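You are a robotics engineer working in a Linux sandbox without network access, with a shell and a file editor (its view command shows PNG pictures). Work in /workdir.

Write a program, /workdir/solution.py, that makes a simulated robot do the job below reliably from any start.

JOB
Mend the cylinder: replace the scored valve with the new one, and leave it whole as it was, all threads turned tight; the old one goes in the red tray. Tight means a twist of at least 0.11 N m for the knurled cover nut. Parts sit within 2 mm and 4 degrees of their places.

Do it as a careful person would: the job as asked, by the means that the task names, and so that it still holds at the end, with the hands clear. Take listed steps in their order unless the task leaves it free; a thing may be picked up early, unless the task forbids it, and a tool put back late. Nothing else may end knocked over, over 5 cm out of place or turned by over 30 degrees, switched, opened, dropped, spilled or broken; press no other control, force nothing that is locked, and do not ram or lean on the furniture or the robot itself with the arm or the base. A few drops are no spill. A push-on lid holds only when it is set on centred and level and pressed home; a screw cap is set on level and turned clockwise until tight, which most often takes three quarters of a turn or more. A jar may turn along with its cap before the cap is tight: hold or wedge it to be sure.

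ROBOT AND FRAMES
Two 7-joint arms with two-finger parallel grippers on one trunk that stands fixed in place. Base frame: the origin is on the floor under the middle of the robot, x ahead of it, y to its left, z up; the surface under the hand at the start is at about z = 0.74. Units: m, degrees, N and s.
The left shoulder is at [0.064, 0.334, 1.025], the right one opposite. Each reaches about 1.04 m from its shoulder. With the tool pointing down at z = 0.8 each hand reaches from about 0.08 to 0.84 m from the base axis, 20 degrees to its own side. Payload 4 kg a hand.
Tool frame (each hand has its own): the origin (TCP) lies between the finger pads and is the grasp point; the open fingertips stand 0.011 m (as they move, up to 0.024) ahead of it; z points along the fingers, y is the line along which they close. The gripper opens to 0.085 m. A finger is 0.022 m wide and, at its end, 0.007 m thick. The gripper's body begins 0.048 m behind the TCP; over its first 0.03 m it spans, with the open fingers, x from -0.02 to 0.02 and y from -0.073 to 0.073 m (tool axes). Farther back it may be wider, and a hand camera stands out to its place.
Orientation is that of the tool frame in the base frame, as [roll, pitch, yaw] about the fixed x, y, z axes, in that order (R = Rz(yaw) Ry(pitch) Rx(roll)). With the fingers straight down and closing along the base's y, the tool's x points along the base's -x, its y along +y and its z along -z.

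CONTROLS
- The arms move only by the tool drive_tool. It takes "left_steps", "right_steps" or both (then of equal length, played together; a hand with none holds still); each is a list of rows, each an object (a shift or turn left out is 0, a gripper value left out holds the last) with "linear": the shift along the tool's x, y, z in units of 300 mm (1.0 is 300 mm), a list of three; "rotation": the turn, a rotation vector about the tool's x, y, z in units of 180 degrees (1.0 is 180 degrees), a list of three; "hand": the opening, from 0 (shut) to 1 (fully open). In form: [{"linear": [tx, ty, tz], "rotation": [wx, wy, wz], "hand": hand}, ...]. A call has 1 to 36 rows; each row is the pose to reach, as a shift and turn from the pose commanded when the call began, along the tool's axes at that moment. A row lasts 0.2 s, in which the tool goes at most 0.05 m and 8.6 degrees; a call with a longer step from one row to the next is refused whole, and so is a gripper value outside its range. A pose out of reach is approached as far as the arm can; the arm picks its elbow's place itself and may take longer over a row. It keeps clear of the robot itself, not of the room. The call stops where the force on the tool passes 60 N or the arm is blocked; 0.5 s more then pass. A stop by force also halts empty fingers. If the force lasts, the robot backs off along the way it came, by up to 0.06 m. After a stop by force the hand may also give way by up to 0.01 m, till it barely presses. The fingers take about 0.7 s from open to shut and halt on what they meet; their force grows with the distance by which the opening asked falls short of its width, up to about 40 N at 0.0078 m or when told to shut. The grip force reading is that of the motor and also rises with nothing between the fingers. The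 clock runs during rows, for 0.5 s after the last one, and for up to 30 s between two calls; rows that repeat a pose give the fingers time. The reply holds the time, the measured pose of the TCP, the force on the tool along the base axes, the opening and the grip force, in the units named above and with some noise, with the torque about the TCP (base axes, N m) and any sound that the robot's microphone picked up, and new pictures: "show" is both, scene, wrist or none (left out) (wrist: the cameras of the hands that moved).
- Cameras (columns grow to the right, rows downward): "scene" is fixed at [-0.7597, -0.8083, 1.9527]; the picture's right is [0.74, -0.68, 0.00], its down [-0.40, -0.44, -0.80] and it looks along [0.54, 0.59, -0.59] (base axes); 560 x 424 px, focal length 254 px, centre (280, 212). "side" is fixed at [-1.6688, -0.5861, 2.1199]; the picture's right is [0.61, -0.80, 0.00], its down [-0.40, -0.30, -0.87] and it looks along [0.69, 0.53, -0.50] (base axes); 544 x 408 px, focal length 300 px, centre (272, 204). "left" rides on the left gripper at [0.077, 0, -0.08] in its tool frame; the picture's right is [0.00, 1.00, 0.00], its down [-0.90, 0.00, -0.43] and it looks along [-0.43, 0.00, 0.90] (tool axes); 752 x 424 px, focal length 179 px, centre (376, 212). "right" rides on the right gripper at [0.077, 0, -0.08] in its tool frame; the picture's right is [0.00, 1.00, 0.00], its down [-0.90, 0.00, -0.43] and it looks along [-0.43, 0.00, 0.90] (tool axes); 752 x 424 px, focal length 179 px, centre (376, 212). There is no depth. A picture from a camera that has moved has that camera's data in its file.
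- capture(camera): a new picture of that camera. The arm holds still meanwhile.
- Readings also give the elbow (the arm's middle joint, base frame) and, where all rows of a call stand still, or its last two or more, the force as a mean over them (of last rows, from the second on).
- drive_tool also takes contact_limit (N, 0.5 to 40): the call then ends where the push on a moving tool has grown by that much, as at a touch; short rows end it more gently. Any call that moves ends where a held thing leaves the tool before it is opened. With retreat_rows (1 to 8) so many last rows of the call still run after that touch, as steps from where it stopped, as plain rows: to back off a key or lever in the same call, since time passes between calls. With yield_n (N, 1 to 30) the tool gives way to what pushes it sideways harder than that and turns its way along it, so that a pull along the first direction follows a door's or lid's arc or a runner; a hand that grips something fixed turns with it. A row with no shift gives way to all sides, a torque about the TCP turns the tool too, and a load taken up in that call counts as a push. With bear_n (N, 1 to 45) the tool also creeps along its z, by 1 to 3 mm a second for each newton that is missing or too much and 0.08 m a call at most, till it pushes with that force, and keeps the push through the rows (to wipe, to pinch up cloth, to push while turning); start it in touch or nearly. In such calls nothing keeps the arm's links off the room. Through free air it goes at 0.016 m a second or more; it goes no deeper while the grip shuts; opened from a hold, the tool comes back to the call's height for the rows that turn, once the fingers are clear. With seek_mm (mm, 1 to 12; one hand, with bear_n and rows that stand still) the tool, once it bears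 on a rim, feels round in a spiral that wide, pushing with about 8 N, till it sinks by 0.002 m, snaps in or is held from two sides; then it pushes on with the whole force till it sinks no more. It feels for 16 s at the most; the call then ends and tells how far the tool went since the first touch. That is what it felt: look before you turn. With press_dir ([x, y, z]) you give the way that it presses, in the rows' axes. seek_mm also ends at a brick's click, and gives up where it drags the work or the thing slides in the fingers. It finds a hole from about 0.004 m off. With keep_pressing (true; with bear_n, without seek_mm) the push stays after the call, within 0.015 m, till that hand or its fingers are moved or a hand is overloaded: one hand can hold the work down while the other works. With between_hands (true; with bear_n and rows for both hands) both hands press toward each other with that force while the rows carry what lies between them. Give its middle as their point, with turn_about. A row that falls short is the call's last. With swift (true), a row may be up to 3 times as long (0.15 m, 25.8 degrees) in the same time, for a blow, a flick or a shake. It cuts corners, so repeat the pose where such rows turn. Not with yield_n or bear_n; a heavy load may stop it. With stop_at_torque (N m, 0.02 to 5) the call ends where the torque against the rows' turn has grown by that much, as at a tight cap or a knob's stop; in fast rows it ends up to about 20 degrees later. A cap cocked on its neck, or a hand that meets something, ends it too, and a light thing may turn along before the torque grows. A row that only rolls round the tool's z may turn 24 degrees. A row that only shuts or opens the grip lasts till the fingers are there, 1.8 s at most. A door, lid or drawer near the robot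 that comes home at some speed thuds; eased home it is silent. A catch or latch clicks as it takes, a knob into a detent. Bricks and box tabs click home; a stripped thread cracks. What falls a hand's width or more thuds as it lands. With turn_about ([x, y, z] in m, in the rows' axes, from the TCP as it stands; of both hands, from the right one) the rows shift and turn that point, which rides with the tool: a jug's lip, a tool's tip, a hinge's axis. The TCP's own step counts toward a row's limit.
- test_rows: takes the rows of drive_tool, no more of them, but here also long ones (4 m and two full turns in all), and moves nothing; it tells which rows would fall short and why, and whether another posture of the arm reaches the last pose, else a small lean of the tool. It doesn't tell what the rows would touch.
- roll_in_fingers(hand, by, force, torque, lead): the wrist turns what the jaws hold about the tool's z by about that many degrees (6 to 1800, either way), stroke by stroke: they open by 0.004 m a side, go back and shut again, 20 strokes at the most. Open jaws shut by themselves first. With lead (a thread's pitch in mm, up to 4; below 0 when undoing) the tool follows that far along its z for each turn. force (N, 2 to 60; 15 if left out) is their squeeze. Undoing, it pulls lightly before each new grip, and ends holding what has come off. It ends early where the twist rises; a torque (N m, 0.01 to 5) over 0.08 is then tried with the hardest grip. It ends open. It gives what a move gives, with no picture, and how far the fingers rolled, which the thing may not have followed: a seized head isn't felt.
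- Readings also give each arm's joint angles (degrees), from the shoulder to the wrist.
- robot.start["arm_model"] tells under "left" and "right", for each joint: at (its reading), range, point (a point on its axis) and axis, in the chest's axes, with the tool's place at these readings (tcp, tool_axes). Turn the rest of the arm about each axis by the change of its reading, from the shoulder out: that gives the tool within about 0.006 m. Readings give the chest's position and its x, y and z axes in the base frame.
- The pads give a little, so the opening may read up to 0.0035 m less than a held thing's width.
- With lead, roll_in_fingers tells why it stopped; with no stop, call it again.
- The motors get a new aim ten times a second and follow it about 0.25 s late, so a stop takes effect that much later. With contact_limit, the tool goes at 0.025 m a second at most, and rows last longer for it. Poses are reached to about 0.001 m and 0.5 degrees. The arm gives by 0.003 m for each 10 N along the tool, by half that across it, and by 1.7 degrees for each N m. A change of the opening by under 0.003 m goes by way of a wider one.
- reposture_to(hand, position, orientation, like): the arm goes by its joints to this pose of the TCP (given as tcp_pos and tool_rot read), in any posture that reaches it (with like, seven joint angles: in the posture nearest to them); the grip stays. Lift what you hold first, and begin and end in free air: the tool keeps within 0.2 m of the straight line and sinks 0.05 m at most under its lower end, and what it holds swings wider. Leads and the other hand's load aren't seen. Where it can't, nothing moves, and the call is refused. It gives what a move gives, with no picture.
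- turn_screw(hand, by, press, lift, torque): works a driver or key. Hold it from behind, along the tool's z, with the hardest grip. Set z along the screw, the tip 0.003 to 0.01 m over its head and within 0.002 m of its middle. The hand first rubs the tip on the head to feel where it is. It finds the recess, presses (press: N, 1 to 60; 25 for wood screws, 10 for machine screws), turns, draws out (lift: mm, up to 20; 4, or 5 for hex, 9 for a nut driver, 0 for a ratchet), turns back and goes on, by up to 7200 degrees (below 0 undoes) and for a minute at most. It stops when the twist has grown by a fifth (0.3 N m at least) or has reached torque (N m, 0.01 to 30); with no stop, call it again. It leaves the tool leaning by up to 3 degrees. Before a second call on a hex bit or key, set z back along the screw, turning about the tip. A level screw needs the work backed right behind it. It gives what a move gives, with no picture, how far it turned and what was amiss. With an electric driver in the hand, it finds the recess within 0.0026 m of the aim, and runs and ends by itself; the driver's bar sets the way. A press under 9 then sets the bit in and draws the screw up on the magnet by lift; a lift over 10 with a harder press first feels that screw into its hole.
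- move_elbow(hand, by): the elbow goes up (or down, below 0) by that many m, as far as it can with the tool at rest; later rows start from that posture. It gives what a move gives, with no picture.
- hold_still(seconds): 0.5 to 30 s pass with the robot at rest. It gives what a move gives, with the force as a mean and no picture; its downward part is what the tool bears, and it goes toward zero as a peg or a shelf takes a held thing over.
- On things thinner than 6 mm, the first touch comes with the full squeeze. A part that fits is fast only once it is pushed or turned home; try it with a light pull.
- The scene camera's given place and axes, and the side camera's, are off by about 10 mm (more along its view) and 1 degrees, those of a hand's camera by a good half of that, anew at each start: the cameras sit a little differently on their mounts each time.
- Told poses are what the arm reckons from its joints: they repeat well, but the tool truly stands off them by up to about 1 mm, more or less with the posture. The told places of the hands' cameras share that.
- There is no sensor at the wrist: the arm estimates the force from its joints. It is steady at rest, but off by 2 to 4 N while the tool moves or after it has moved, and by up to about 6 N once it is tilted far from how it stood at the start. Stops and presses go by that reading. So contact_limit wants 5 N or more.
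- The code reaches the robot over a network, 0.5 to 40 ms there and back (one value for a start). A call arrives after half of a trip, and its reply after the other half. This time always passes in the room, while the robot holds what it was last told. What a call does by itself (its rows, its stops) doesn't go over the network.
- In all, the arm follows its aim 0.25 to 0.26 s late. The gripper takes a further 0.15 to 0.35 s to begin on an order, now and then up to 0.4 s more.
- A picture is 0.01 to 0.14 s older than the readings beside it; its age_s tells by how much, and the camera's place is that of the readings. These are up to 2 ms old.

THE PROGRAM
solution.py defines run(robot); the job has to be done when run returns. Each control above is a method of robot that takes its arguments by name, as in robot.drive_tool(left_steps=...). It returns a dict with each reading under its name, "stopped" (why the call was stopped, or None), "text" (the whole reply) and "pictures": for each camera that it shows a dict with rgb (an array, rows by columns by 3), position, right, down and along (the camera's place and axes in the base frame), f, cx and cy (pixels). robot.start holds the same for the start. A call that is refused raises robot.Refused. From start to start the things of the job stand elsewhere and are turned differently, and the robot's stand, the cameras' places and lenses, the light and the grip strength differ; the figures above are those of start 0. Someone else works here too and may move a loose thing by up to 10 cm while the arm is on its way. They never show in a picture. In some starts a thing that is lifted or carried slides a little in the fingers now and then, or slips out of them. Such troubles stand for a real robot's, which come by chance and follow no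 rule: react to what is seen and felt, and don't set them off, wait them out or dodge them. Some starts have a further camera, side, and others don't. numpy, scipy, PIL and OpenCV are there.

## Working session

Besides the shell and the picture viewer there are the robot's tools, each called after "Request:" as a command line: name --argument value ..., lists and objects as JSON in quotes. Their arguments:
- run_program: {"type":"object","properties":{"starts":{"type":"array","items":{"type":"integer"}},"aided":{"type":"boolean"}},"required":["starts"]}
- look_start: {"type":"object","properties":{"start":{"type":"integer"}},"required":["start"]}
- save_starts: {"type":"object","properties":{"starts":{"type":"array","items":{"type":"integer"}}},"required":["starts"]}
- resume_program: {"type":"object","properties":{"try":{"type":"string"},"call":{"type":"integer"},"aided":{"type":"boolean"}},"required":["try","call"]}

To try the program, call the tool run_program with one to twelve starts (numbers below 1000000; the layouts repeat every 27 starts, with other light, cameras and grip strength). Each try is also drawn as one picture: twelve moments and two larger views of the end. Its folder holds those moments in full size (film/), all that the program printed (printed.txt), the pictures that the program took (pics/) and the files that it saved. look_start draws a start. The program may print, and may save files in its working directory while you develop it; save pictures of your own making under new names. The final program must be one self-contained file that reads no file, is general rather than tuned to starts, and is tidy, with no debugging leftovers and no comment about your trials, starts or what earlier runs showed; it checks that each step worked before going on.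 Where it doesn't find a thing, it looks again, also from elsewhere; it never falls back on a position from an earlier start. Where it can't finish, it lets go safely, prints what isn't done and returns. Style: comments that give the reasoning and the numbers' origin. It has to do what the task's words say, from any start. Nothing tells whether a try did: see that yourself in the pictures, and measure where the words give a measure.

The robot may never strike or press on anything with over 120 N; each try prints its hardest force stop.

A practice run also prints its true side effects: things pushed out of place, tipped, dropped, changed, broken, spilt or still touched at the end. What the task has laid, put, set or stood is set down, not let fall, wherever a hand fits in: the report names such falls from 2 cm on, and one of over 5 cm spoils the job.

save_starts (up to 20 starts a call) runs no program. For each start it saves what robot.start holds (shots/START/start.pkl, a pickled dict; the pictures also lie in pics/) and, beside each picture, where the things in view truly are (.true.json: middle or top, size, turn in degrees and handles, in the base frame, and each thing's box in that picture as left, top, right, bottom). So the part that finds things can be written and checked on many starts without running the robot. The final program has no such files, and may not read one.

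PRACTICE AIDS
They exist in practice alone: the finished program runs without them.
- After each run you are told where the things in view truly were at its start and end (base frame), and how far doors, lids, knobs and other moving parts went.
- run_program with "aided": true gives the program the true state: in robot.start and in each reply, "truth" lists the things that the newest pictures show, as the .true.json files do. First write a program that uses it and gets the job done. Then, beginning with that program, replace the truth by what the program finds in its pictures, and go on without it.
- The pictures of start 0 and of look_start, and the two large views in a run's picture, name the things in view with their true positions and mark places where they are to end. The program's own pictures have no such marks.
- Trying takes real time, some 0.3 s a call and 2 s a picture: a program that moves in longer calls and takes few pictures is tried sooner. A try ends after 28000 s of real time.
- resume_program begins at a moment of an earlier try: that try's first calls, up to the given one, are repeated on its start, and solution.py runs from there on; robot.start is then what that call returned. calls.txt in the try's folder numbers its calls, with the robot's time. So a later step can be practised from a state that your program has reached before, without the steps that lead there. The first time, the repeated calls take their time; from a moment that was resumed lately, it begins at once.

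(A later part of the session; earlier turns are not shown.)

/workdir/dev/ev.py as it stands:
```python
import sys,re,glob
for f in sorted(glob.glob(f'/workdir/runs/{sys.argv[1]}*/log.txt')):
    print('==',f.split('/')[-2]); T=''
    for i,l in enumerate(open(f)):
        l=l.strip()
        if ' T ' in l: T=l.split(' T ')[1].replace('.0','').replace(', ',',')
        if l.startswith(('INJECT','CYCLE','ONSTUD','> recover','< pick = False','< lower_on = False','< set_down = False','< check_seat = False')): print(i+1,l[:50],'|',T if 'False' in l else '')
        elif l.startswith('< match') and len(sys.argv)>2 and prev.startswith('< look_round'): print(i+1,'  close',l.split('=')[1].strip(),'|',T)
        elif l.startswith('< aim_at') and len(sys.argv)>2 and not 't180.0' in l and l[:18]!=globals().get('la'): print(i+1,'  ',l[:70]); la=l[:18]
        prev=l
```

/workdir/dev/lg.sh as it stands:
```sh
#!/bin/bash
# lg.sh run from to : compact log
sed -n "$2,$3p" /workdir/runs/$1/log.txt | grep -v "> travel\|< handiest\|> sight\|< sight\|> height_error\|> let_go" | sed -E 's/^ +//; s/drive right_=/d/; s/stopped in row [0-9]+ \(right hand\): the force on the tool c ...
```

```bash
cd /workdir && python dev/ev.py 014 1 | cut -c1-150
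```

```text
== 014_start0
82   close [<521.7 -607.9 740.5 y0.1 t0.0> 0.61] (0.2s) | knurled [517,-511,846] -90 0
110   close [<557.7 -317.3 740.5 y-166.1 t0.0> 0.43] (0.3s) | knurled [584,-428,846] -90 0
132 INJECT [ 530. -456.  904.] | 
134 > recover nut 4 | 
183   close [<538.5 -452.0 840.9 y-15.6 t0.0> 0.60] (0.5s) | knurled [539,-453,846] 8 0
224 CYCLE nut 4 cyl 286.59999999999997 | 
260 INJECT [ 584. -428.  905.] | 
262 > recover nut 4 | 
315   close [<554.3 -442.5 840.9 y-9.2 t0.0> 0.60] (0.4s) | knurled [554,-443,846] -29 0
349 ONSTUD False | knurled [584,-428,851] -71 0
350 CYCLE nut 4 cyl 102.80000000000001 | 
386 INJECT [ 508. -368.  913.] | 
388 > recover the new valve | 
433   close [<519.0 -357.2 740.5 y173.1 t0.0> 0.42] (4.2s) | new [516,-357,750] 173 0
450    < aim_at = [<505.3 -354.9 776.3 y-6.3 t145.0> 20.00] (0.0s)
458    < aim_at = [<505.2 -354.9 776.3 y-6.3 t145.0> 20.00] (0.0s)
554 CYCLE the new valve any 173.09999999999997 | 
572 INJECT [ 584. -427.  895.] | 
574 > recover nut 4 | 
625   close [<583.8 -427.9 846.9 y-9.2 t0.0> 0.61] (0.6s) | knurled [584,-428,852] -18 0
665 CYCLE nut 4 cyl 162.5 | 
702 INJECT [ 503. -426.  905.] | 
704 > recover nut 4 | 
756   close [<416.0 -425.0 740.5 y4.6 t0.0> 0.67] (0.5s) | knurled [416,-425,746] 113 180
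805 ONSTUD False | knurled [584,-428,846] 77 180
806 CYCLE nut 4 cyl 129.9000000000001 | 
== 014_start12
85   close [<545.7 -645.8 740.3 y-90.0 t0.0> 0.62] (0.2s) | knurled [517,-511,846] -90 0
108   close [<514.3 -275.3 740.3 y142.4 t0.0> 0.37] (0.3s) | new [513,-274,750] 142 0
131 INJECT [ 557. -443.  902.] | 
133 > recover nut 4 | 
181   close [<564.5 -437.1 840.6 y-3.7 t0.0> 0.54] (0.5s) | knurled [565,-437,846] 24 0
285 CYCLE nut 4 cyl 353.1 | 
322 INJECT [ 584. -428.  905.] | 
324 > recover nut 4 | 
378   close [<558.8 -442.8 840.0 y9.2 t0.0> 0.57] (0.4s) | knurled [559,-443,846] 51 0
472 ONSTUD False | knurled [584,-428,851] 16 0
473 CYCLE nut 4 cyl 161.20000000000005 | 
504 INJECT [ 515. -276.  788.] | 
506 > recover the new valve | 
547   close [<513.8 -276.3 740.3 y142.0 t0.0> 0.37] (5.4s) | new [512,-275,750] 141 0
608 CYCLE the new valve any 115.79999999999995 | 
649 CYCLE nut 4 cyl 85.29999999999995 | 
699 INJECT [ 584. -428.  885.] | 
701 > recover nut 4 | 
749   close [<583.6 -428.4 846.2 y44.0 t0.0> 0.57] (0.7s) | knurled [584,-428,852] 104 0
783 ONSTUD False | knurled [584,-428,851] 166 0
784 CYCLE nut 4 cyl 134.30000000000007 | 
== 014_start13
82   close [<546.3 -644.6 740.3 y-90.0 t0.0> 0.64] (0.2s) | knurled [517,-511,846] -90 0
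106   close [<417.7 -426.6 740.3 y-7.3 t0.0> 0.37] (0.3s) | knurled [516,-428,846] -90 0
121 INJECT [ 584. -428.  894.] | 
123 > recover nut 4 | 
174   close [<584.1 -427.6 846.1 y10.1 t0.0> 0.66] (0.5s) | knurled [583,-428,852] -12 0
212 CYCLE nut 4 cyl 303.4 | 
247 INJECT [ 538. -452.  905.] | 
249 > recover nut 4 | 
302   close [<453.9 -440.9 748.2 y136.9 t84.0> 0.45] (0.4s) | knurled [516,-428,846] -90 0
311    < aim_at = [<452.3 -434.5 768.2 y167.2 t160.0> 13.31] (0.6s)
337 < set_down = False (0.0s) | knurled [422,-510,747] 90 90
339 > recover nut 4 | 
385   close [<416.4 -509.3 747.7 y-87.8 t86.3> 0.43] (0.5s) | knurled [422,-510,747] 90 90
394    < aim_at = [<422.3 -501.1 767.6 y90.2 t160.0> 12.71] (0.1s)
420 < set_down = False (0.0s) | knurled [425,-512,747] 60 90
422 > recover nut 4 | 
466   close [<430.9 -514.5 747.4 y-161.5 t88.0> 0.49] (0.4s) | knurled [425,-512,747] 60 90
476    < aim_at = [<421.9 -519.1 767.3 y-117.2 t160.0> 12.36] (0.1s)
499 < set_down = False (0.0s) | knurled [420,-511,747] 121 90
501 > recover nut 4 | 
547   close [<415.8 -514.3 747.6 y-32.0 t86.0> 0.50] (0.5s) | knurled [420,-511,747] 121 90
560    < aim_at = [<413.9 -515.4 767.5 y-149.2 t160.0> 15.60] (0.1s)
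587 < set_down = False (0.0s) | knurled [423,-517,747] -165 90
589 > recover nut 4 | 
638   close [<425.4 -522.2 747.6 y157.6 t83.9> 0.53] (0.6s) | knurled [423,-517,747] -165 90
648    < aim_at = [<421.6 -508.7 767.6 y105.6 t160.0> 15.60] (0.1s)
671 < set_down = False (0.0s) | knurled [421,-516,746] 128 0
673 > recover nut 4 | 
719   close [<421.6 -515.5 740.3 y27.6 t0.0> 0.67] (0.6s) | knurled [421,-516,746] 128 0
771 ONSTUD False | knurled [584,-428,851] 94 0
772 CYCLE nut 4 cyl 538.9000000000001 | 
793    < aim_at = [<409.2 -425.9 776.4 y-7.4 t160.0> 20.00] (0.1s)
802    < aim_at = [<409.4 -426.2 776.4 y-6.3 t160.0> 20.00] (0.0s)
861 INJECT [ 411. -469.  913.] | 
863 > recover the new valve | 
908   close [<389.6 -479.8 757.4 y-78.5 t109.4> 0.42] (5.5s) | new [399,-481,753] -77 110
942 < set_down = False (0.0s) | new [430,-502,753] -29 110
944 > recover the new valve | 
992   close [<423.9 -509.2 756.9 y-30.5 t109.7> 0.46] (4.4s) | new [430,-502,753] -29 110
1002    < aim_at = [<426.2 -509.1 767.4 y58.3 t160.0> 44.23] (0.1s)
1026 < set_down = False (0.0s) | new [427,-510,753] -28 110
1028 > recover the new valve | 
1076   close [<421.0 -517.3 756.7 y-28.0 t109.0> 0.47] (5.1s) | new [427,-510,753] -28 110
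1112 < set_down = False (0.0s) | new [439,-486,750] -30 180
1114 > recover the new valve | 
1161   close [<437.8 -484.5 761.1 y-29.8 t177.2> 0.43] (6.2s) | new [439,-486,750] -30 180
1173    < aim_at = [<436.0 -492.8 768.0 y-119.8 t160.0> 43.71] (0.2s)
1202 < set_down = False (0.0s) | new [421,-511,753] 150 110
1204 > recover the new valve | 
1250   close [<418.7 -520.8 756.5 y150.1 t109.0> 0.46] (5.2s) | new [421,-511,753] 150 110
1283 < set_down = False (0.0s) | new [428,-501,753] 149 110
1285 > recover the new valve | 
1331   close [<425.2 -510.3 756.9 y150.5 t109.6> 0.47] (5.7s) | new [428,-501,753] 149 110
1366 < set_down = False (0.0s) | new [427,-502,753] 149 110
1368 > recover the new valve | 
1412   close [<424.7 -510.9 757.3 y150.4 t109.7> 0.46] (5.1s) | new [427,-502,753] 149 110
1451 < set_down = False (0.0s) | new [428,-500,753] 149 110
1453 > recover the new valve | 
1500   close [<425.3 -509.4 756.5 y150.1 t109.2> 0.46] (4.7s) | new [428,-500,753] 149 110
1535 < set_down = False (0.0s) | new [428,-501,753] 149 110
1537 > recover the new valve | 
1584   close [<425.3 -510.1 756.6 y149.3 t108.5> 0.49] (4.4s) | new [428,-501,753] 149 110
== 014_start17
83   close [<545.4 -646.1 740.0 y-89.9 t0.0> 0.63] (0.2s) | knurled [517,-511,846] -90 0
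111   close [<519.0 -317.9 740.0 y-20.9 t0.0> 0.36] (0.3s) | knurled [517,-428,846] -90 0
132 INJECT [ 493. -513.  903.] | 
134 > recover nut 3 | 
189   close [<465.2 -510.7 740.0 y-11.7 t0.0> 0.62] (0.5s) | steam [550,-470,847] -90 0
208    < aim_at = [<460.6 -517.5 768.1 y54.2 t160.0> 15.51] (0.3s)
217    < aim_at = [<460.7 -517.9 768.1 y56.9 t160.0> 15.51] (0.3s)
299 CYCLE nut 3 cyl 351.8 | 
346 INJECT [ 517. -512.  867.] | 
353 ONSTUD False | knurled [517,-511,846] 136 180
354 CYCLE nut 3 cyl 65.89999999999998 | 
396 INJECT [ 422. -514.  905.] | 
398 > recover the new valve | 
441   close [<423.7 -515.9 740.0 y-60.0 t0.0> 0.44] (4.9s) | new [425,-518,750] -60 0
499 CYCLE the new valve any 119.69999999999999 | 
539 CYCLE nut 3 cyl 50.39999999999998 | 
583 INJECT [ 498. -494.  905.] | 
585 > recover nut 3 | 
636   close [<402.3 -491.7 747.4 y38.0 t81.6> 0.42] (0.6s) | knurled [406,-487,747] -32 90
646    < aim_at = [<409.4 -468.5 767.5 y78.7 t160.0> 17.91] (0.2s)
655 > recover nut 3 | 
701   close [<402.5 -493.1 747.5 y-6.8 t84.0> 0.41] (0.5s) | knurled [406,-488,747] -28 90
735 < set_down = False (0.0s) | knurled [421,-420,747] -60 90
737 > recover nut 3 | 
780   close [<426.5 -420.1 747.1 y-98.1 t96.5> 0.10] (0.7s) | knurled [454,-354,747] -66 90
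830   close [<448.1 -356.5 747.9 y-74.1 t91.7> 0.44] (0.6s) | knurled [454,-354,747] -66 90
841    < aim_at = [<461.1 -351.0 767.4 y22.9 t160.0> 15.56] (0.1s)
868 < set_down = False (0.0s) | knurled [421,-424,746] -37 180
870 > recover nut 3 | 
916   close [<421.3 -424.8 740.0 y3.7 t0.0> 0.62] (0.5s) | knurled [421,-424,746] -37 180
966 ONSTUD False | knurled [516,-512,846] -68 180
967 CYCLE nut 3 cyl 429.10000000000014 | 
== 014_start21
83   close [<415.5 -509.2 739.9 y-91.7 t0.0> 0.61] (0.2s) | knurled [517,-511,846] -90 0
107   close [<432.0 -305.7 739.9 y18.9 t0.0> 0.34] (0.3s) | new [434,-305,750] 18 0
129 INJECT [ 496. -420.  902.] | 
131 > recover nut 2 | 
180   close [<496.8 -423.7 750.8 y15.6 t0.0> 0.61] (0.5s) | steam [550,-470,847] -90 0
192    < aim_at = [<483.2 -423.8 778.6 y0.6 t145.0> 15.51] (0.8s)
288 CYCLE nut 2 cyl 376.8 | 
335 INJECT [ 516. -429.  892.] | 
337 > recover nut 2 | 
396   close [<517.3 -428.8 845.4 y22.0 t0.0> 0.52] (0.4s) | knurled [516,-428,852] 95 0
430 ONSTUD False | knurled [516,-428,851] 179 0
431 CYCLE nut 2 cyl 194.20000000000005 | 
464 INJECT [ 420. -398.  913.] | 
466 > recover the new valve | 
518   close [<422.7 -393.2 739.9 y176.5 t0.0> 0.37] (6.6s) | new [420,-393,750] 176 0
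541    < aim_at = [<414.5 -392.3 776.0 y-6.3 t160.0> 20.00] (0.1s)
550    < aim_at = [<414.3 -392.8 776.0 y-4.0 t160.0> 20.00] (0.0s)
566 > recover the new valve | 
625   close [<549.0 -322.1 739.9 y-89.8 t0.0> 0.35] (6.5s) | new [549,-324,750] -90 0
691 CYCLE the new valve any 330.5 | 
== 014_start3
85   close [<430.6 -474.9 739.8 y-87.1 t0.0> 0.65] (0.2s) | knurled [517,-511,846] -90 0
111   close [<529.3 -280.3 739.8 y-38.6 t0.0> 0.42] (0.3s) | new [532,-282,750] -38 0
132 INJECT [ 510. -451.  902.] | 
134 > recover nut 2 | 
186   close [<511.8 -444.0 839.6 y92.7 t0.0> 0.63] (0.5s) | knurled [512,-444,846] 24 0
279 CYCLE nut 2 cyl 327.8 | 
320 INJECT [ 516. -428.  892.] | 
322 > recover nut 2 | 
372   close [<516.2 -428.5 845.8 y5.5 t0.0> 0.58] (0.4s) | knurled [517,-428,852] 2 0
408 ONSTUD False | knurled [517,-428,851] 61 0
409 CYCLE nut 2 cyl 145.10000000000002 | 
444 INJECT [ 530. -281.  913.] | 
446 > recover the new valve | 
490   close [<526.7 -278.4 739.8 y-30.4 t0.0> 0.36] (4.4s) | new [529,-279,750] -31 0
550 CYCLE the new valve any 120.29999999999995 | 
573 INJECT [ 513. -400.  903.] | 
575 > recover nut 2 | 
627   close [<514.1 -397.8 749.5 y2.8 t0.0> 0.70] (0.5s) | knurled [515,-398,756] 131 0
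636    < aim_at = [<513.5 -385.7 777.7 y92.8 t160.0> 15.41] (0.4s)
719 CYCLE nut 2 cyl 190.20000000000005 | 
762 INJECT [ 516. -429.  875.] | 
774 ONSTUD False | knurled [517,-428,851] 82 0
775 CYCLE nut 2 cyl 54.299999999999955 | 
== 014_start6
79   close [<628.2 -605.4 740.4 y15.0 t0.0> 0.58] (0.2s) | knurled [634,-511,846] -90 0
104   close [<408.6 -557.4 740.4 y-173.7 t0.0> 0.35] (0.3s) | new [406,-558,750] -174 0
128 INJECT [ 564. -513.  903.] | 
130 > recover nut 1 | 
188   close [<593.9 -511.9 840.3 y0.1 t0.0> 0.54] (0.5s) | knurled [594,-512,846] -69 0
281 CYCLE nut 1 cyl 331.3 | 
316 INJECT [ 580. -512.  905.] | 
318 > recover nut 1 | 
367   close [<572.1 -428.6 844.6 y61.8 t94.6> 0.31] (0.5s) | knurled [567,-428,846] -90 0
388   close [<414.2 -519.1 747.1 y26.4 t88.1> 0.45] (0.4s) | knurled [419,-515,747] 133 90
397    < aim_at = [<424.6 -509.5 767.1 y42.3 t160.0> 15.43] (0.1s)
423 < set_down = False (0.0s) | knurled [472,-428,746] -128 180
425 > recover nut 1 | 
470   close [<472.8 -427.9 740.4 y-5.5 t0.0> 0.61] (0.4s) | knurled [472,-428,746] -128 180
522 ONSTUD False | knurled [633,-511,846] -174 180
523 CYCLE nut 1 cyl 224.20000000000005 | 
560 INJECT [ 460. -470.  913.] | 
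562 > recover the new valve | 
611   close [<458.2 -475.6 740.4 y118.2 t0.0> 0.39] (4.9s) | new [457,-473,750] 118 0
670 CYCLE the new valve any 130.19999999999993 | 
711 CYCLE nut 1 cyl 59.80000000000007 | 
750 INJECT [ 496. -438.  905.] | 
752 > recover nut 1 | 
796   close [<501.3 -442.4 740.4 y9.2 t0.0> 0.57] (0.6s) | knurled [567,-428,846] -90 0
814    < aim_at = [<497.4 -435.2 768.5 y117.3 t160.0> 15.58] (0.4s)
827    < aim_at = [<493.7 -445.4 768.5 y26.1 t160.0> 15.58] (0.4s)
903 ONSTUD False | knurled [633,-511,846] 179 180
904 CYCLE nut 1 cyl 181.39999999999998 | 
== 014_start9
89   close [<546.6 -644.1 740.0 y-89.4 t0.0> 0.61] (0.2s) | knurled [517,-511,846] -90 0
117   close [<387.9 -330.8 740.0 y41.6 t0.0> 0.34] (0.3s) | new [390,-331,750] 42 0
139 INJECT [ 481. -512.  903.] | 
141 > recover nut 3 | 
198   close [<320.0 -510.2 748.2 y144.1 t94.1> 0.36] (0.5s) | knurled [326,-512,747] 85 90
207    < aim_at = [<334.0 -512.3 767.3 y-8.4 t160.0> 15.49] (0.1s)
230 < set_down = False (0.0s) | knurled [422,-513,750] -143 160
232 > recover nut 3 | 
279   close [<421.1 -514.2 740.0 y21.1 t0.0> 0.60] (0.4s) | knurled [422,-513,750] -143 160
333 CYCLE nut 3 cyl 395.29999999999995 | 
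378 INJECT [ 517. -510.  870.] | 
385 ONSTUD False | knurled [517,-512,846] -173 180
386 CYCLE nut 3 cyl 56.60000000000002 | 
424 > recover the new valve | 
468   close [<390.1 -331.6 740.0 y42.2 t0.0> 0.37] (4.6s) | new [392,-332,750] 42 0
501 INJECT [ 409. -458.  913.] | 
503 > recover the new valve | 
555   close [<405.4 -454.5 740.0 y-44.1 t0.0> 0.39] (7.5s) | new [407,-457,750] -45 0
604 > recover the new valve | 
649   close [<421.1 -512.2 740.0 y-60.3 t0.0> 0.42] (6.9s) | new [422,-515,750] -60 0
709 CYCLE the new valve any 316.1 | 
733 INJECT [ 460. -459.  903.] | 
735 > recover nut 3 | 
792   close [<476.2 -473.2 740.0 y-4.6 t0.0> 0.56] (0.7s) | knurled [516,-428,846] -90 0
811    < aim_at = [<464.3 -480.4 767.8 y30.3 t145.0> 15.41] (0.9s)
820    < aim_at = [<464.8 -482.0 767.8 y35.8 t145.0> 15.41] (0.8s)
896 CYCLE nut 3 cyl 152.39999999999998 | 
933 INJECT [ 479. -476.  905.] | 
935 > recover nut 3 | 
996   close [<469.0 -466.3 740.0 y-29.4 t0.0> 0.64] (0.6s) | knurled [516,-428,846] -90 0
1013    < aim_at = [<461.0 -465.1 768.1 y-10.1 t160.0> 15.60] (0.6s)
1026    < aim_at = [<462.1 -471.1 768.1 y31.8 t160.0> 15.51] (0.6s)
1105 ONSTUD False | knurled [517,-512,846] 2 180
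1106 CYCLE nut 3 cyl 184.79999999999995 | 
```

```bash
cd /workdir && dev/lg.sh 014_start13 548 590 230; echo; dev/lg.sh 014_start17 637 656 230; dev/lg.sh 014_start17 702 737 230
```

```text
> pick nut 4
> aim_at nut 4
#263 d5 [396.8,-518.4,905.1] [-179.9,0,-89.8] F [0,0,0.3] Mz -0.13 w 85.3 0 j 31 -45.2 T knurled [517,-511,846] -90 0
#264 d12 [406.2,-519.9,905.4] [-180,19.9,-149.4] F [-1.5,0,-0.8] Mz -0.17 w 23.5 0 j 38.5 -68.4 T knurled [517,-511,846] -90 0
#265 d3 contac=8 [407.2,-519.5,905.4] [-180,19.8,-149.3] F [-1.5,-0.2,-0.2] Mz -0.09 w 23.5 0 j 38.5 -68.6 T knurled [517,-511,846] -90 0
#266 move_ by=0.3 [406.9,-519.8,905.3] [-180,19.8,-149.4] F [-2.2,0.2,0.5] Mz -0.16 w 23.5 0.1 j 24.8 -73.9 T knurled [517,-511,846] -90 0
#267 d23 contac=12 [407,-519.3,804] [179.9,19.9,-149.4] F [-0.6,0.2,1] Mz 0.01 w 23.5 0 j 15.6 -52.8 T knurled [420,-511,747] 121 90
#268 d5 contac=12 [407.2,-519.1,789.6] [179.9,20.3,-148.9] F [-1.2,-0.7,0.5] Mz 0.06 w 23.5 0 j 13.4 -48.1 T knurled [420,-511,747] 121 90
#269 d3 [407.3,-519.2,789.8] [179.9,20.3,-148.9] F [-1,-0.6,0.5] Mz 0.02 w 23.5 0 j 13.4 -48.2 T knurled [420,-511,747] 121 90
#270 d3 contac=8 [407.1,-519.4,790.7] [180,19.8,-149.4] F [-1.1,0.3,0] Mz -0.15 w 23.5 0.1 j 13.9 -49.4 T knurled [420,-511,747] 121 90
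< aim_at = [<413.9 -515.4 767.5 y-149.2 t160> 15.60]
> aim_at nut 4
#271 d3 [407.1,-519.3,790.6] [180,19.8,-149.4] F [-0.9,0.3,-0.1] Mz -0.14 w 23.5 0 j 13.9 -49.4 T knurled [420,-511,747] 121 90
< aim_at = [<413.9 -515.4 767.5 y-149.2 t160> 15.60]
#272 d9 contac=8 [413.9,-515.2,766.7] [179.9,19.8,-149.4] F [-1.1,-0.5,0.9] Mz 0.06 w 23.5 0 j 8.7 -45.5 T knurled [420,-511,747] 121 90
#273 d1 [413.8,-515.1,767.8] [-179.5,19.9,-148.7] F [-1.2,0,0.3] Mz -0.06 w 14.7 28.7 j 8.2 -44.3 T knurled [420,-511,747] 121 90
#274 d8 contac=20 [407.4,-520.1,790] [180,19.9,-149] F [-1.3,0.8,-1.2] Mz -0.08 w 14.7 28.7 j 12.2 -50 T knurled [413,-516,770] 121 90
> park nut 4
> best_way_down nut 4 [[422.7,-513.4,740.3]]
< best_way_down = <422.9 -514.2 770.8 y-75 t180>
#275 d6 [406.5,-520,904.9] [-179.8,20,-149] F [-1.9,-1.2,-0.7] Mz -0.21 w 14.7 28.7 j 23.6 -73.5 T knurled [413,-516,885] 121 90
#276 d14 [422.3,-514.4,904.7] [-179.9,0,-75] F [-1.1,0.1,-0.8] Mz -0.15 w 14.7 29.3 j 14.8 -40.4 T knurled [421,-514,883] -157 110
#277 d3 contac=8 [422.3,-514.4,904.7] [-179.9,0,-75] F [-0.9,0,-0.9] Mz -0.13 w 14.7 28.4 j 14.8 -40.4 T knurled [421,-514,883] -157 110
#278 d3 [423.1,-513.9,904.8] [-179.9,0,-75] F [-1.1,0,-0.5] Mz -0.1 w 14.7 28.5 j 14.8 -40.6 T knurled [422,-513,883] -157 110
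> set_down nut 4 <422.9 -514.2 770.8 y-75 t180>
#279 d23 contac=12 [423.1,-514.5,804.8] [-179.9,0,-75] F [-0.8,-0.3,-0.4] Mz 0.13 w 14.7 29.1 j 11.9 -36.6 T knurled [422,-514,783] -157 110
#280 d4 contac=12 [423.6,-514.2,794.7] [-179.9,0.1,-75] F [-0.5,-0.1,-0.1] Mz 0.04 w 14.7 28.9 j 11.5 -36.2 T knurled [422,-513,773] -157 110
#281 d3 [422.8,-514.7,794.9] [-179.9,0,-75] F [-0.5,-0.3,-0.7] Mz 0.02 w 14.7 29 j 11.5 -36.1 T knurled [422,-514,773] -157 110
#282 d20 contac=8 [422.4,-514.6,770.8] [-179.9,0.1,-75] F [-0.7,-0.6,0.9] Mz 0.06 w 14.7 28.2 j 10.3 -35.1 TOUCHnow T knurled [421,-514,749] -157 110
#283 d1 [423,-514.2,770.8] [-179.9,0.1,-75] F [-0.9,-0.6,0.8] Mz 0.02 w 22.7 0 j 10.4 -35.2 T knurled [423,-517,747] -165 90
#284 d5 [422.5,-514.2,794.6] [-179.9,0,-75] F [-0.6,-0.6,-1.3] Mz -0.1 w 22.7 0.1 j 11.6 -36 T knurled [423,-517,747] -165 90
< set_down = False
< park = False
> recover nut 4
#285 d10 [422.6,-514,904.7] [-179.9,0,-75] F [-0.6,0,-1.2] Mz -0.11 w 22.7 0 j 15.6 -40.1 T knurled [517,-511,846] -90 0

> pick nut 3
> aim_at nut 3
#297 d5 [379.9,-489.8,905] [179.9,0,90] F [-1.8,-1.4,-0.6] Mz 0.05 w 85.2 0.1 j -17.4 109.2 T knurled [406,-487,747] -32 90
#298 d6 [411.2,-460.9,904.5] [-179.8,20,78.9] F [-2.1,-1.3,-1] Mz 0.06 w 26.4 0.1 j 1.5 66.2 T knurled [517,-428,846] -90 0
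#299 d3 contac=8 [411.1,-460.9,904.6] [-179.8,20,78.9] F [-2.4,-1.3,-1.1] Mz 0.11 w 26.4 0.1 j 1.5 66.2 T knurled [517,-428,846] -90 0
#300 d23 contac=12 [410.9,-460.3,800.1] [-179.8,20,78.9] F [-1.4,0.7,0] Mz 0.17 w 26.4 0 j 5.5 55.4 T knurled [406,-487,747] -32 90
#301 d5 contac=12 [410.8,-460.5,790.1] [179.7,20.2,78.7] F [-0.6,-2,-1.3] Mz 0.1 w 26.4 0 j 6.7 53.5 T knurled [406,-487,747] -32 90
< aim_at = [<409.4 -468.5 767.5 y78.7 t160> 17.91]
> aim_at nut 3
< aim_at = [<409.4 -468.5 767.5 y78.7 t160> 17.91]
#302 d9 contac=8 [409,-468.2,767.9] [179.7,20.2,78.7] F [-0.5,-0.8,-0.7] Mz 0.01 w 26.4 0.1 j 8.6 51.8 T knurled [406,-487,747] -32 90
#303 d1 [410.1,-465.5,773.9] [179.9,20.2,78.4] F [-3.7,5.2,12.5] Mz 0 w 0 25.4 j 7.7 52.3 T knurled [406,-488,747] -28 90
#304 d1 [410.1,-465,773.2] [179.9,20.3,78.4] F [-0.2,-0.7,0.1] Mz 0.1 w 26.1 0.1 j 7.8 52.1 T knurled [406,-488,747] -28 90
#305 d6 contac=20 [410,-463.4,783.9] [179.7,19.9,78.8] F [0.3,-1.8,-0.6] Mz -0.14 w 26.1 0 j 6.8 53.4 T knurled [406,-488,747] -28 90
> recover nut 3
#306 d11 [410.8,-463.5,905.5] [179.7,19.9,78.8] F [1.7,-1.9,0] Mz -0.18 w 26.1 0.1 j 0.3 66 T knurled [517,-428,846] -90 0
> pick nut 3
> aim_at nut 3
#331 d5 [380.8,-489.7,904.8] [-179.9,0,90.1] F [-1.2,-0.7,-2.4] Mz 0.04 w 84.9 0.2 j -17.5 108.9 T knurled [406,-488,747] -28 90
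#332 d19 [401.4,-483.8,904.9] [179.9,-0.1,-45.9] F [-1,-2,-2.1] Mz -0.02 w 24.9 0.1 j 13 -15.7 T knurled [517,-428,846] -90 0
#333 d23 contac=12 [401.5,-483.9,803.2] [179.9,-0.1,-45.8] F [0.5,-1.7,-0.6] Mz 0.13 w 24.9 0 j 10 -11.6 T knurled [406,-488,747] -28 90
#334 d5 contac=12 [401.4,-483.7,789.3] [179.9,-0.1,-45.8] F [-1.4,-0.8,-1.7] Mz 0.16 w 24.9 0.2 j 9.3 -11.1 T knurled [406,-488,747] -28 90
< aim_at = [<401.6 -483.9 765.2 y-46.1 t180> 16.46]
> aim_at nut 3
< aim_at = [<401.6 -483.9 765.2 y-46.1 t180> 16.46]
#335 d9 contac=8 [401.8,-484.1,765.2] [179.9,-0.1,-46.3] F [-1.9,-0.5,0] Mz 0.09 w 24.9 0.1 j 8.2 -10.6 T knurled [406,-488,747] -28 90
#336 d1 [401.8,-484.1,765.2] [179.9,-0.1,-46.3] F [-2.1,-1.3,0.2] Mz 0.1 w 12 34.6 j 8.2 -10.6 T knurled [403,-486,748] -46 91
#337 d8 contac=20 [402,-484.3,789.2] [179.9,-0.1,-46.3] F [-1.4,0.2,-1.3] Mz -0.01 w 12 34.4 j 9.5 -11.4 T knurled [403,-486,772] -46 91
> park nut 3
> best_way_down nut 3 [[422.1,-421.9,740]]
< best_way_down = <419.8 -417.6 765.3 y-60 t180>
#338 d6 [401.3,-484.3,905.3] [-180,0.1,-46.3] F [-2,-0.8,-1.2] Mz 0.02 w 12 35.4 j 13.5 -15.6 T knurled [403,-486,888] -46 91
#339 d5 [419.6,-418.4,904.9] [-179.8,0.4,-60] F [-0.6,-0.9,-0.2] Mz -0.02 w 12 34.3 j 14.8 -38.7 T knurled [421,-420,888] -60 91
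#340 d3 contac=8 [420,-418.1,905] [180,0,-60] F [-0.4,-1.2,-0.9] Mz 0.02 w 12 35.3 j 14.9 -39.4 T knurled [421,-420,888] -60 91
#341 d3 [420.1,-418.1,905.1] [180,0,-60] F [-0.7,-1.3,-0.7] Mz 0.01 w 12 34.7 j 14.9 -39.4 T knurled [421,-420,888] -60 91
> set_down nut 3 <419.8 -417.6 765.3 y-60 t180>
#342 d23 contac=12 [419.4,-417.2,804] [180,0,-60] F [0.5,-2.3,-1.1] Mz 0.15 w 12 35 j 11.4 -34.7 T knurled [420,-419,786] -60 91
#343 d5 contac=12 [420.1,-417.8,789.3] [180,0,-60] F [-1.4,-2.4,-1.8] Mz 0.12 w 12 34.6 j 10.6 -33.9 T knurled [421,-420,772] -60 91
#344 d20 contac=8 [419.7,-417.7,765] [180,0,-60] F [0.3,-2,1.4] Mz 0.06 w 12 34.7 j 9.1 -32.8 TOUCHnow T knurled [421,-419,747] -60 91
#345 d1 [419.7,-417.7,765] [180,0,-60] F [0.5,-2.1,0] Mz 0.05 w 19.5 0.1 j 9.1 -32.8 T knurled [421,-420,747] -60 90
#346 d6 [419.6,-417.9,788.8] [180,0,-60] F [-1.7,-1.2,-0.5] Mz -0.04 w 19.5 0.1 j 10.6 -33.8 T knurled [421,-420,747] -60 90
< set_down = False
< park = False
> recover nut 3
```

```bash
cd /workdir && dev/lg.sh 014_start21 519 568 200; echo; dev/lg.sh 014_start9 386 426 200; echo; dev/lg.sh 014_start9 575 606 200
```

```text
> pick the new valve
> find the new valve
#262 d5 [401.4,-379.7,905.2] [-180,0.1,90.1] F [-2.3,0.6,0.4] Mz -0.02 w 85.3 0 j -32.7 -96.3 T knurled [516,-428,851] 179 0
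#263 d20 [422.6,-393.4,905] [-179.8,0.3,-120.1] F [-1.3,0.7,0.8] Mz -0.04 w 60.3 0 j -70.9 27.6 T knurled [516,-428,851] 179 0
#264 move_ by=0.3 [422.9,-392.9,904.6] [-179.9,0.1,-120.1] F [-1.4,0.7,0.6] Mz -0.11 w 60.3 0 j -33.6 53.5 T knurled [516,-428,851] 179 0
#265 d3 [421.8,-393.6,906] [-179.8,0.1,-120.1] F [-1.4,0.2,0.9] Mz -0.02 w 60.3 0.1 j -33.7 53.7 T knurled [516,-428,851] 179 0
#266 d3 contac=8 [422.7,-393.7,905.2] [-179.8,0.1,-120.1] F [-0.9,0.5,1] Mz -0.05 w 60.3 0 j -33.7 53.6 T knurled [516,-428,851] 179 0
#267 capture T knurled [516,-428,851] 179 0
< search VALVE [V] <422.7 -393.2 739.9 y176.5 t0> 14 2 range(0,360,15) = [[<422.6 -393.2 739.9 y173.7 t0> 0.34] [<422.6 -393.2 739.9 y173.6 t0> 0.34] [<417.8 -392.9 739.9 y-5.2 t0> 0.23] ..6]
> aim_at the new valve
#268 d18 [406.8,-391.9,905.9] [-179.9,-19.9,-6.3] F [-1,0.4,0.5] Mz -0.01 w 28.4 0 j -64.2 144.7 T knurled [516,-428,851] 179 0
#269 d3 contac=8 [406.3,-391.4,904.9] [-179.9,-19.9,-6.3] F [-1,-0.2,0.7] Mz -0.03 w 28.4 0.1 j -63.8 144.3 T knurled [516,-428,851] 179 0
#270 move_ by=0.3 [406.4,-391.4,904.9] [-179.9,-19.9,-6.3] F [-1.2,0.6,0.6] Mz -0.01 w 28.4 0 j -56.6 152.2 T knurled [516,-428,851] 179 0
#271 d23 contac=12 [406.5,-392.1,803.4] [-179.9,-19.9,-6.3] F [-1.2,0,1.2] Mz -0.07 w 28.4 0 j 23 129.1 T new [420,-393,750] 176 0
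#272 d3 contac=12 [406.3,-392.1,798.4] [-179.9,-19.9,-6.3] F [-1.4,0.1,1.1] Mz 0.03 w 28.4 0 j 24.7 130.5 T new [420,-393,750] 176 0
#273 d3 [405.8,-391.4,798.7] [-179.9,-19.9,-6.3] F [-1.4,0.1,1] Mz -0.01 w 28.4 0.1 j 24.8 130.7 T new [420,-393,750] 176 0
< aim_at = [<414.5 -392.3 776 y-6.3 t160> 20.00]
#274 capture T new [420,-393,750] 176 0
< search VALVE [V] <422.6 -393.2 739.9 y173.7 t0> 14 2 range(0,360,15) = [[<422.5 -393.4 739.9 y176 t0> 0.39] [<427 -398.5 739.9 y-93.5 t0> 0.23] [<427.6 -393.9 739.9 y-4.3 t0> 0.22] ..6]
> aim_at the new valve
#275 d3 [406,-392.4,798.8] [180,-19.9,-4] F [-1.7,1.1,0.5] Mz 0.06 w 28.4 0.2 j 24.3 131.4 T new [420,-393,750] 176 0
< aim_at = [<414.3 -392.8 776 y-4 t160> 20.00]
#276 d9 contac=8 [414.6,-393,776.1] [180,-19.9,-3.9] F [-1.8,1.2,0.8] Mz 0.02 w 28.4 0.1 j 28 135.1 T new [420,-393,750] 176 0
#277 d1 [414.6,-393,776.2] [180,-19.9,-3.9] F [-1.6,1.2,0.8] Mz -0.1 w 20 42.9 j 28 135.1 T new [420,-393,750] 176 0
#278 d9 contac=20 [406.2,-392.2,798.7] [180,-19.9,-3.9] F [-0.9,1.7,-0.3] Mz -0.15 w 20 42.3 j 24.5 131.1 T new [411,-392,772] 176 0
> park the new valve
> best_way_down the new valve [[550,-322.2,739.9]]
< best_way_down = <550 -330 776.2 y90.1 t160.1>
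#279 d6 [406,-392.2,905] [179.9,-20,-4] F [-1.8,1.3,-0.7] Mz 0.01 w 20 43.1 j -64.5 148.2 T new [411,-393,879] 176 0
#280 d23 [500.5,-351,904.5] [-180,-19.8,-178.5] F [-1.3,-0.4,-0.9] Mz -0.05 w 20 42.7 j -26.1 -9.9 T new [495,-351,878] 2 0
#281 d13 [550.3,-329.8,905.1] [-180,-19.7,90.3] F [-0.8,-0.6,-0.4] Mz 0.07 w 20 42.4 j -58.3 -103.6 T new [550,-324,879] -90 0
#282 move_ by=0.3 [550.3,-329.9,905.1] [179.9,-19.7,90.3] F [-0.2,-0.4,-1.2] Mz 0.04 w 20 42.5 j -40 -90 T new [550,-324,879] -89 0
> set_down the new valve <550 -330 776.2 y90.1 t160.1>
#283 d23 contac=12 [549.3,-329.7,800.5] [-180,-19.7,89.9] F [-1.8,0.6,0.4] Mz -0.08 w 0 30.4 j -50.6 -103.8 T new [549,-324,750] -90 0
> recover the new valve
#284 d9 [549.3,-329.6,801.3] [-180,-19.7,89.9] F [-1.4,1.2,-0.9] Mz -0.02 w 0 31.2 j -50.7 -103.8 stopped in row 2 (right hand): the held thing left the tool; the commanded pose is now the measured on
> look_round [549.3,-321.9,834]

CYCLE nut 3 cyl 56.60000000000002
> deliver the new valve <lambda>
> pick the new valve
> find the new valve
#188 d3 [516.9,-511.1,904.2] [-179.9,0.5,-148.8] F [0.8,-2,-0.6] Mz 0.08 w 31.9 0.1 j 46.5 -101 T knurled [517,-512,846] -173 180
#189 d10 [387.9,-331.1,905.1] [179.9,-0.2,-120.1] F [0.6,-0.1,0] Mz 0 w 60 0.1 j 44.3 -101.9 T new [390,-331,750] 42 0
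#190 move_ by=0.3 [387.9,-331.3,905] [179.8,-0.3,-120.2] F [1.3,0.2,1.5] Mz 0.04 w 60 0.1 j 24.1 -110.8 T new [390,-331,750] 42 0
#191 d3 [388.6,-330.7,905.1] [179.9,0.3,-119.7] F [-0.1,1.1,0.5] Mz 0.05 w 60 0 j 23.9 -109.8 T new [390,-331,750] 42 0
#192 d3 contac=8 [388.6,-330.7,905.1] [179.9,0.2,-119.7] F [-0.2,1,0.3] Mz 0.03 w 60 0.1 j 23.9 -109.8 T new [390,-331,750] 42 0
#193 capture T new [390,-331,750] 42 0
< search VALVE [V] <387.9 -330.8 740 y41.6 t0> 14 2 range(0,360,15) = [[<388.2 -330.6 740 y42.1 t0> 0.44] [<388.1 -330.6 740 y42.2 t0> 0.44] [<388.7 -330.2 740 y-135.7 t0> 0.30] ..6]
> aim_at the new valve
#194 d22 [387.7,-330.3,905.2] [179.7,-0.1,41.9] F [2.7,-0.7,0.6] Mz 0.07 w 28.1 0 j -7.5 39.1 T new [390,-331,750] 42 0
#195 d23 contac=12 [388,-330.8,802.6] [179.7,-0.1,41.9] F [0.2,-0.6,-0.9] Mz 0.16 w 28.1 0.1 j -5.2 35.8 T new [390,-331,750] 42 0
#196 d3 contac=12 [387.7,-330.4,797.6] [-179.8,0,42.4] F [1.7,-0.8,0.4] Mz 0.12 w 28.1 0 j -5.6 36.5 T new [390,-331,750] 42 0
#197 d3 [387.8,-330.5,797.7] [-179.8,0,42.4] F [1.4,-0.8,0.4] Mz 0.11 w 28.1 0 j -5.6 36.5 T new [390,-331,750] 42 0
< aim_at = [<388.2 -330.6 773.8 y42.1 t180> 20.00]
#198 capture T new [390,-331,750] 42 0
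< search VALVE [V] <388.2 -330.6 740 y42.1 t0> 14 2 range(0,360,15) = [[<388.4 -331.2 740 y43.7 t0> 0.36] [<389.8 -332.9 740 y33.5 t0> 0.27] [<393.8 -326.1 740 y-137.7 t0> 0.24] ..6]
> aim_at the new valve
#199 d3 [389,-331.2,797.6] [179.9,-0.1,43.7] F [-0.2,-0.9,0] Mz 0.09 w 28.1 0 j -5.7 37.2 T new [390,-331,750] 42 0
#200 d3 contac=8 [389,-331.2,797.5] [179.9,-0.1,43.7] F [0.3,-0.9,0] Mz 0.08 w 28.1 0.1 j -5.7 37.2 T new [390,-331,750] 42 0
< aim_at = [<388.4 -331.2 773.8 y43.7 t180> 20.00]
#201 d8 contac=8 [387.8,-331,773.7] [179.9,-0.1,43.7] F [1.7,0.7,1.8] Mz 0.11 w 28.1 0.1 j -4.5 36.4 T new [390,-331,750] 42 0
#202 d1 [387.8,-331,773.7] [179.9,-0.1,43.7] F [2.2,0.7,1.5] Mz 0.1 w 19.9 29.5 j -4.5 36.4 T new [389,-330,750] 44 0
#203 d8 contac=20 [387.7,-331.3,798.3] [179.9,-0.1,43.7] F [1.6,-0.1,-0.7] Mz 0.07 w 19.9 29.8 j -5.8 37.1 T new [389,-330,774] 44 0
#204 d6 [388.4,-330.9,913.8] [179.9,-0.1,43.7] F [1.2,1.3,-0.1] Mz 0.07 w 0 23.1 j -9.2 40.9 stopped in row 6 (right hand): the held thing left the tool; the commanded pose is now the measured one T n
> recover the new valve
#205 d3 [388.4,-330.9,913.8] [179.9,-0.1,43.7] F [1.1,1.5,-0.2] Mz 0.06 w 0 23.8 j -9.2 40.9 T new [392,-332,750] 42 0
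> look_round [388.7,-330.7,834]

#282 capture T new [407,-457,750] -45 0
< search VALVE [V] <405.4 -453.7 740 y-44.1 t0> 14 2 range(0,360,15) = [[<406.1 -454.7 740 y-43.9 t0> 0.35] [<406.1 -454.7 740 y-43.8 t0> 0.35] [<405.4 -454.5 740 y-31 t0> 0.24] ..6]
> aim_at the new valve
#283 d3 [405.8,-455.4,797.6] [-180,0,-43.8] F [0.9,-0.4,1.2] Mz 0.12 w 28.1 0 j 7.9 -15 T new [407,-457,750] -45 0
#284 d3 contac=8 [405.8,-455.4,797.7] [-180,0,-43.8] F [0.7,-0.3,1.2] Mz 0.12 w 28.1 0 j 7.9 -15 T new [407,-457,750] -45 0
< aim_at = [<406.1 -454.7 773.8 y-43.9 t180> 20.00]
#285 d8 contac=8 [405.7,-454.1,774] [-180,0.1,-43.8] F [1.5,-1.2,3] Mz 0.11 w 28.1 0.1 j 6.9 -14.4 T new [407,-457,750] -45 0
#286 d1 [405.7,-454.2,774.1] [-180,0,-43.8] F [1.8,-0.6,3.4] Mz 0.11 w 19.9 30.3 j 6.9 -14.4 T new [408,-457,750] -44 0
#287 d8 contac=20 [406.2,-453.7,797.7] [-180,0,-43.8] F [2.8,-0.8,-0.4] Mz -0.04 w 19.9 29.9 j 8 -15.2 T new [408,-456,774] -44 0
#288 d6 [405.6,-454.4,912.5] [-180,0.1,-43.8] F [1.4,-0.9,-1.2] Mz 0.02 w 19.9 29.9 j 11.3 -18.9 T new [407,-457,888] -44 0
#289 d4 [410.2,-468.7,913.2] [-179.9,0.1,-59.9] F [0.9,0.8,-1.3] Mz -0.03 w 19.9 29.9 j 15.1 -31.4 T new [411,-472,889] -60 0
> park the new valve
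> best_way_down the new valve [[422.1,-512.8,740]]
< best_way_down = <421.7 -512.2 774.1 y-59.9 t180>
#290 d4 [421.3,-512.7,911.3] [-179.9,0.1,-59.9] F [0.2,0.5,-0.6] Mz 0.08 w 19.9 30.1 j 15.8 -25.2 T new [422,-516,887] -60 0
#291 d3 contac=8 [421.3,-512.6,911.4] [-179.9,0.1,-59.9] F [0.1,0,-0.7] Mz 0.1 w 19.9 29.6 j 15.8 -25.2 T new [422,-516,887] -60 0
#292 d3 [422,-511.8,904.4] [-179.9,0.1,-59.9] F [0.5,-1.1,-0.1] Mz 0.09 w 19.9 29.7 j 15.6 -25.1 T new [423,-515,880] -60 0
#293 d3 contac=8 [422.1,-511.9,904.6] [-179.9,0.1,-59.9] F [0.3,-0.6,-0.1] Mz 0.08 w 19.9 29.6 j 15.6 -25.1 T new [423,-515,881] -60 0
#294 capture T new [423,-515,881] -60 0
> set_down the new valve <421.7 -512.2 774.1 y-59.9 t180>
#295 d23 contac=12 [421.6,-512.7,808.7] [179.7,-0.2,-59.9] F [2.7,-0.4,0] Mz 0.16 w 0 22.7 j 12.9 -22 stopped in row 22 (right hand): the held thing left the tool; the commanded pose is now the measur
> recover the new valve
#296 d9 [421.3,-512.8,905.2] [179.7,-0.2,-59.9] F [0.1,0.1,-0.1] Mz 0.07 w 0 23.4 j 16.1 -25.5 T knurled [517,-512,846] -173 180
> look_round [421.9,-513.4,834]
```

```bash
cd /workdir && dev/lg.sh 014_start0 782 806 200; echo; dev/lg.sh 014_start6 500 522 200; echo; dev/lg.sh 014_start9 1085 1105 200
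```

```text
< aim_at = [<416 -424.7 766.3 y49 t180> 15.58]
#348 d8 contac=8 [415.9,-424.6,766.7] [179.9,0.1,49.1] F [-0.5,0.3,0.5] Mz -0.1 w 23.1 0.1 j -6.3 54.4 T knurled [416,-425,746] 113 180
#349 d1 [415.9,-424.7,766.7] [179.9,-0.4,49.1] F [-0.1,0.5,0.4] Mz 0 w 15 39.4 j -6.9 54.9 T knurled [416,-425,746] 116 180
#350 d8 contac=20 [415.9,-424.8,790.5] [179.9,-0.4,49.1] F [-0.2,-0.5,0.1] Mz -0.05 w 15 39.8 j -8.1 55.6 T knurled [416,-425,770] 116 180
> lower_on nut 4 <583.8 -427.6 846.5 y-11.1 t0>
#351 d6 [416.1,-424.6,905] [-179.9,0,49.1] F [-0.7,-0.4,0] Mz -0.06 w 15 40 j -11.8 58.9 T knurled [416,-425,885] 116 179
#352 d8 [584.3,-428.6,904.7] [-179.9,0,49.1] F [0.7,-0.7,0.1] Mz 0.1 w 15 40 j -10.4 54.4 T knurled [584,-429,884] 116 180
#353 d3 contac=8 [584.1,-428.6,904.4] [-179.9,0,49.1] F [0.4,-0.1,-0.3] Mz 0.12 w 15 39.9 j -10.4 54.4 T knurled [584,-429,884] 116 179
#354 d5 contac=12 [584.1,-428.1,892.4] [-179.9,0,49.1] F [-0.6,-0.2,0.8] Mz -0.07 w 15 39.4 j -10.3 54.2 T knurled [584,-429,872] 116 179
#355 d3 [584.1,-428.1,892.6] [-179.9,0,49.1] F [-0.8,-0.2,0.5] Mz -0.03 w 15 39.6 j -10.3 54.2 T knurled [584,-429,872] 116 179
> review_hold nut 4
#356 capture T knurled [584,-429,872] 116 179
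< search NUT [V] <583.9 -428.2 866.4 y-11 t0.4> 0 1 = [[<583.9 -428.2 866.7 y-11 t0.4> 0.33]]
< height_error = 0.25
#357 d3 [584,-427.9,885.9] [-179.9,0,49.1] F [-0.2,-0.8,0.8] Mz 0.12 w 15 39.7 j -10.2 54.1 T knurled [584,-429,865] 116 179
#358 d11 contac=8 [583.9,-427.6,868.6] [-179.9,0,49.1] F [0.5,-1,-0.2] Mz -0.09 w 15 39.9 j -10 53.9 T knurled [584,-428,848] 116 179
< lower_on = True
#359 roll_ by=400 lead=1 torque=0.17 [583.4,-426.9,868.1] [-179.7,0.1,-171] F [0.2,0.9,-0.2] Mz 0.09 w 22.8 0.1 j 45.2 -134 400 T knurled [584,-428,846] 77 180
#360 d1 [583.4,-426.9,868.1] [-179.8,0.1,-171] F [0,0.6,0] Mz 0.08 w 30.9 0 j 45.2 -134 T knurled [584,-428,846] 77 180
#361 d5 [583.4,-426.9,891.5] [-179.8,0.1,-171] F [0.2,0.2,-0.6] Mz -0.04 w 30.9 0 j 46.2 -135.1 T knurled [584,-428,846] 77 180
ONSTUD False
CYCLE nut 4 cyl 129.9000000000001

#233 d8 contac=20 [472.7,-427.8,790] [179.8,0,68.4] F [-0.7,-0.5,-1.1] Mz -0.11 w 14.8 39.5 j -9.4 72.2 T knurled [472,-429,770] -136 179
> lower_on nut 1 <634 -511.2 846.4 y-6.4 t0>
#234 d6 [472.2,-427.7,905] [179.8,0,68.4] F [0.8,0,-0.7] Mz -0.07 w 14.8 39.5 j -12.9 75.2 T knurled [472,-429,885] -136 179
#235 d9 [634.4,-510,904.4] [179.8,0,68.4] F [-0.3,0,0.9] Mz -0.14 w 14.8 39.6 j -10.9 80.7 T knurled [634,-512,884] -136 179
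#236 d3 contac=8 [634.4,-509.9,904.7] [179.8,0,68.4] F [0.1,-0.2,1.2] Mz -0.16 w 14.8 39.2 j -10.9 80.7 T knurled [634,-512,884] -136 179
#237 d5 contac=12 [634.6,-510,892.8] [-179.7,-0.1,68.4] F [-1.8,0,1.2] Mz -0.05 w 14.8 39.6 j -10.9 80.8 T knurled [634,-512,872] -136 179
#238 d3 [634.7,-510.1,893] [-179.7,-0.1,68.4] F [-2,-0.1,0.8] Mz -0.03 w 14.8 40 j -10.9 80.8 T knurled [634,-512,873] -136 179
#239 d3 contac=8 [634.3,-511.3,892.4] [180,-0.1,68.7] F [-0.1,-0.6,0.2] Mz -0.12 w 14.8 39.8 j -11 81.1 T knurled [634,-513,872] -136 179
> review_hold nut 1
#240 capture T knurled [634,-513,872] -136 179
< search NUT [V] <634 -511.8 866.2 y-6.1 t0.2> 0 1 = [[<634 -511.8 867.9 y-6.1 t0.2> 0.33]]
< height_error = 1.75
#241 d3 [634.3,-511.2,883.6] [180,-0.1,68.7] F [0,0,0.5] Mz -0.1 w 14.8 40.5 j -10.9 81 T knurled [634,-513,863] -136 179
#242 d3 contac=8 [634.3,-511.2,883.7] [180,-0.1,68.7] F [-0.5,0,1.3] Mz -0.08 w 14.8 40.2 j -10.9 81 T knurled [634,-513,863] -136 179
#243 d11 contac=8 [634.3,-510.1,866.5] [180,-0.1,68.7] F [-1.2,0.4,2.1] Mz -0.12 w 14.8 39.6 j -10.8 80.7 T knurled [634,-512,846] -136 179
< lower_on = True
#244 roll_ by=400 lead=1 torque=0.17 [633.6,-510.9,865.9] [-179.7,-0.1,-151.5] F [-1.2,-1.4,1.1] Mz -0.07 w 22.7 0.1 j 36.5 -115.5 400 T knurled [633,-511,846] -174 180
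#245 d1 [633.6,-510.9,865.9] [-179.7,-0.1,-151.5] F [-1,-0.6,1.1] Mz -0.06 w 30.8 0 j 36.5 -115.5 T knurled [633,-511,846] -174 180
#246 d6 [633.8,-510.7,890.7] [-179.7,-0.1,-151.5] F [0.5,0.5,-0.2] Mz -0.19 w 30.8 0 j 37 -116.2 T knurled [633,-511,846] -174 180
ONSTUD False

#515 d9 contac=20 [422.2,-419.8,789.9] [180,-0.2,63.4] F [2.7,-0.7,0.5] Mz 0.08 w 14.9 29.8 j -13.8 62.2 T knurled [422,-421,771] 39 180
> lower_on nut 3 <516.6 -510.4 846 y-26.6 t0>
#516 d6 [421.9,-418.9,905.2] [180,-0.2,63.4] F [0.7,0.1,0.1] Mz 0.08 w 14.9 29.8 j -20.1 68.3 T knurled [422,-420,886] 39 180
#517 d7 [516.8,-509.9,904.9] [179.7,0.3,63.5] F [1.6,0,1.1] Mz 0.06 w 14.9 29.8 j -17.2 75.3 T knurled [516,-511,885] 39 179
#518 d5 contac=12 [516.8,-509.7,892] [179.7,0.3,63.5] F [1.1,0.1,0.3] Mz 0.15 w 14.9 29.8 j -17 75 T knurled [516,-511,873] 39 179
#519 d3 [516.9,-509.8,892] [-179.8,0.2,63.5] F [1.5,1.1,0] Mz 0.12 w 14.9 30.3 j -17 75.2 T knurled [516,-511,873] 39 180
#520 d3 contac=8 [516.2,-510.5,892.1] [-179.8,0.2,63.5] F [2,1.2,1.8] Mz 0.11 w 14.9 29.7 j -17 75.3 T knurled [516,-512,873] 39 180
> review_hold nut 3
#521 capture T knurled [516,-512,873] 39 180
< search NUT [V] <516 -510.7 866.5 y-26.5 t0.4> 0 1 = [[<516 -510.7 866.8 y-26.5 t0.4> 0.29]]
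< height_error = 0.25
#522 d3 [516.2,-510.6,884.6] [180,-0.3,63.5] F [0.2,1.4,1.3] Mz 0.08 w 14.9 29.3 j -17.1 75.5 T knurled [516,-512,865] 39 180
#523 d11 contac=8 [516.5,-510.7,867.4] [180,-0.3,63.5] F [2.5,-0.8,0.9] Mz 0.15 w 14.9 30.2 j -16.7 75.1 T knurled [516,-512,848] 39 180
< lower_on = True
#524 roll_ by=400 lead=1 torque=0.17 [517.3,-511,867] [-179.7,0.2,-156.8] F [1.8,-1.8,1.1] Mz 0.08 w 23.2 0.1 j 41.7 -109.2 400 T knurled [517,-512,846] 2 180
#525 d1 [517.3,-511,867] [-179.7,0.2,-156.8] F [1.7,-2,1.1] Mz 0.07 w 31.2 0 j 41.7 -109.2 T knurled [517,-512,846] 2 180
#526 d6 [516.6,-511.2,890.7] [-179.7,0.2,-156.8] F [1.9,-2.1,0.1] Mz 0.08 w 31.2 0 j 42.9 -110.4 T knurled [517,-512,846] 2 180
ONSTUD False
```

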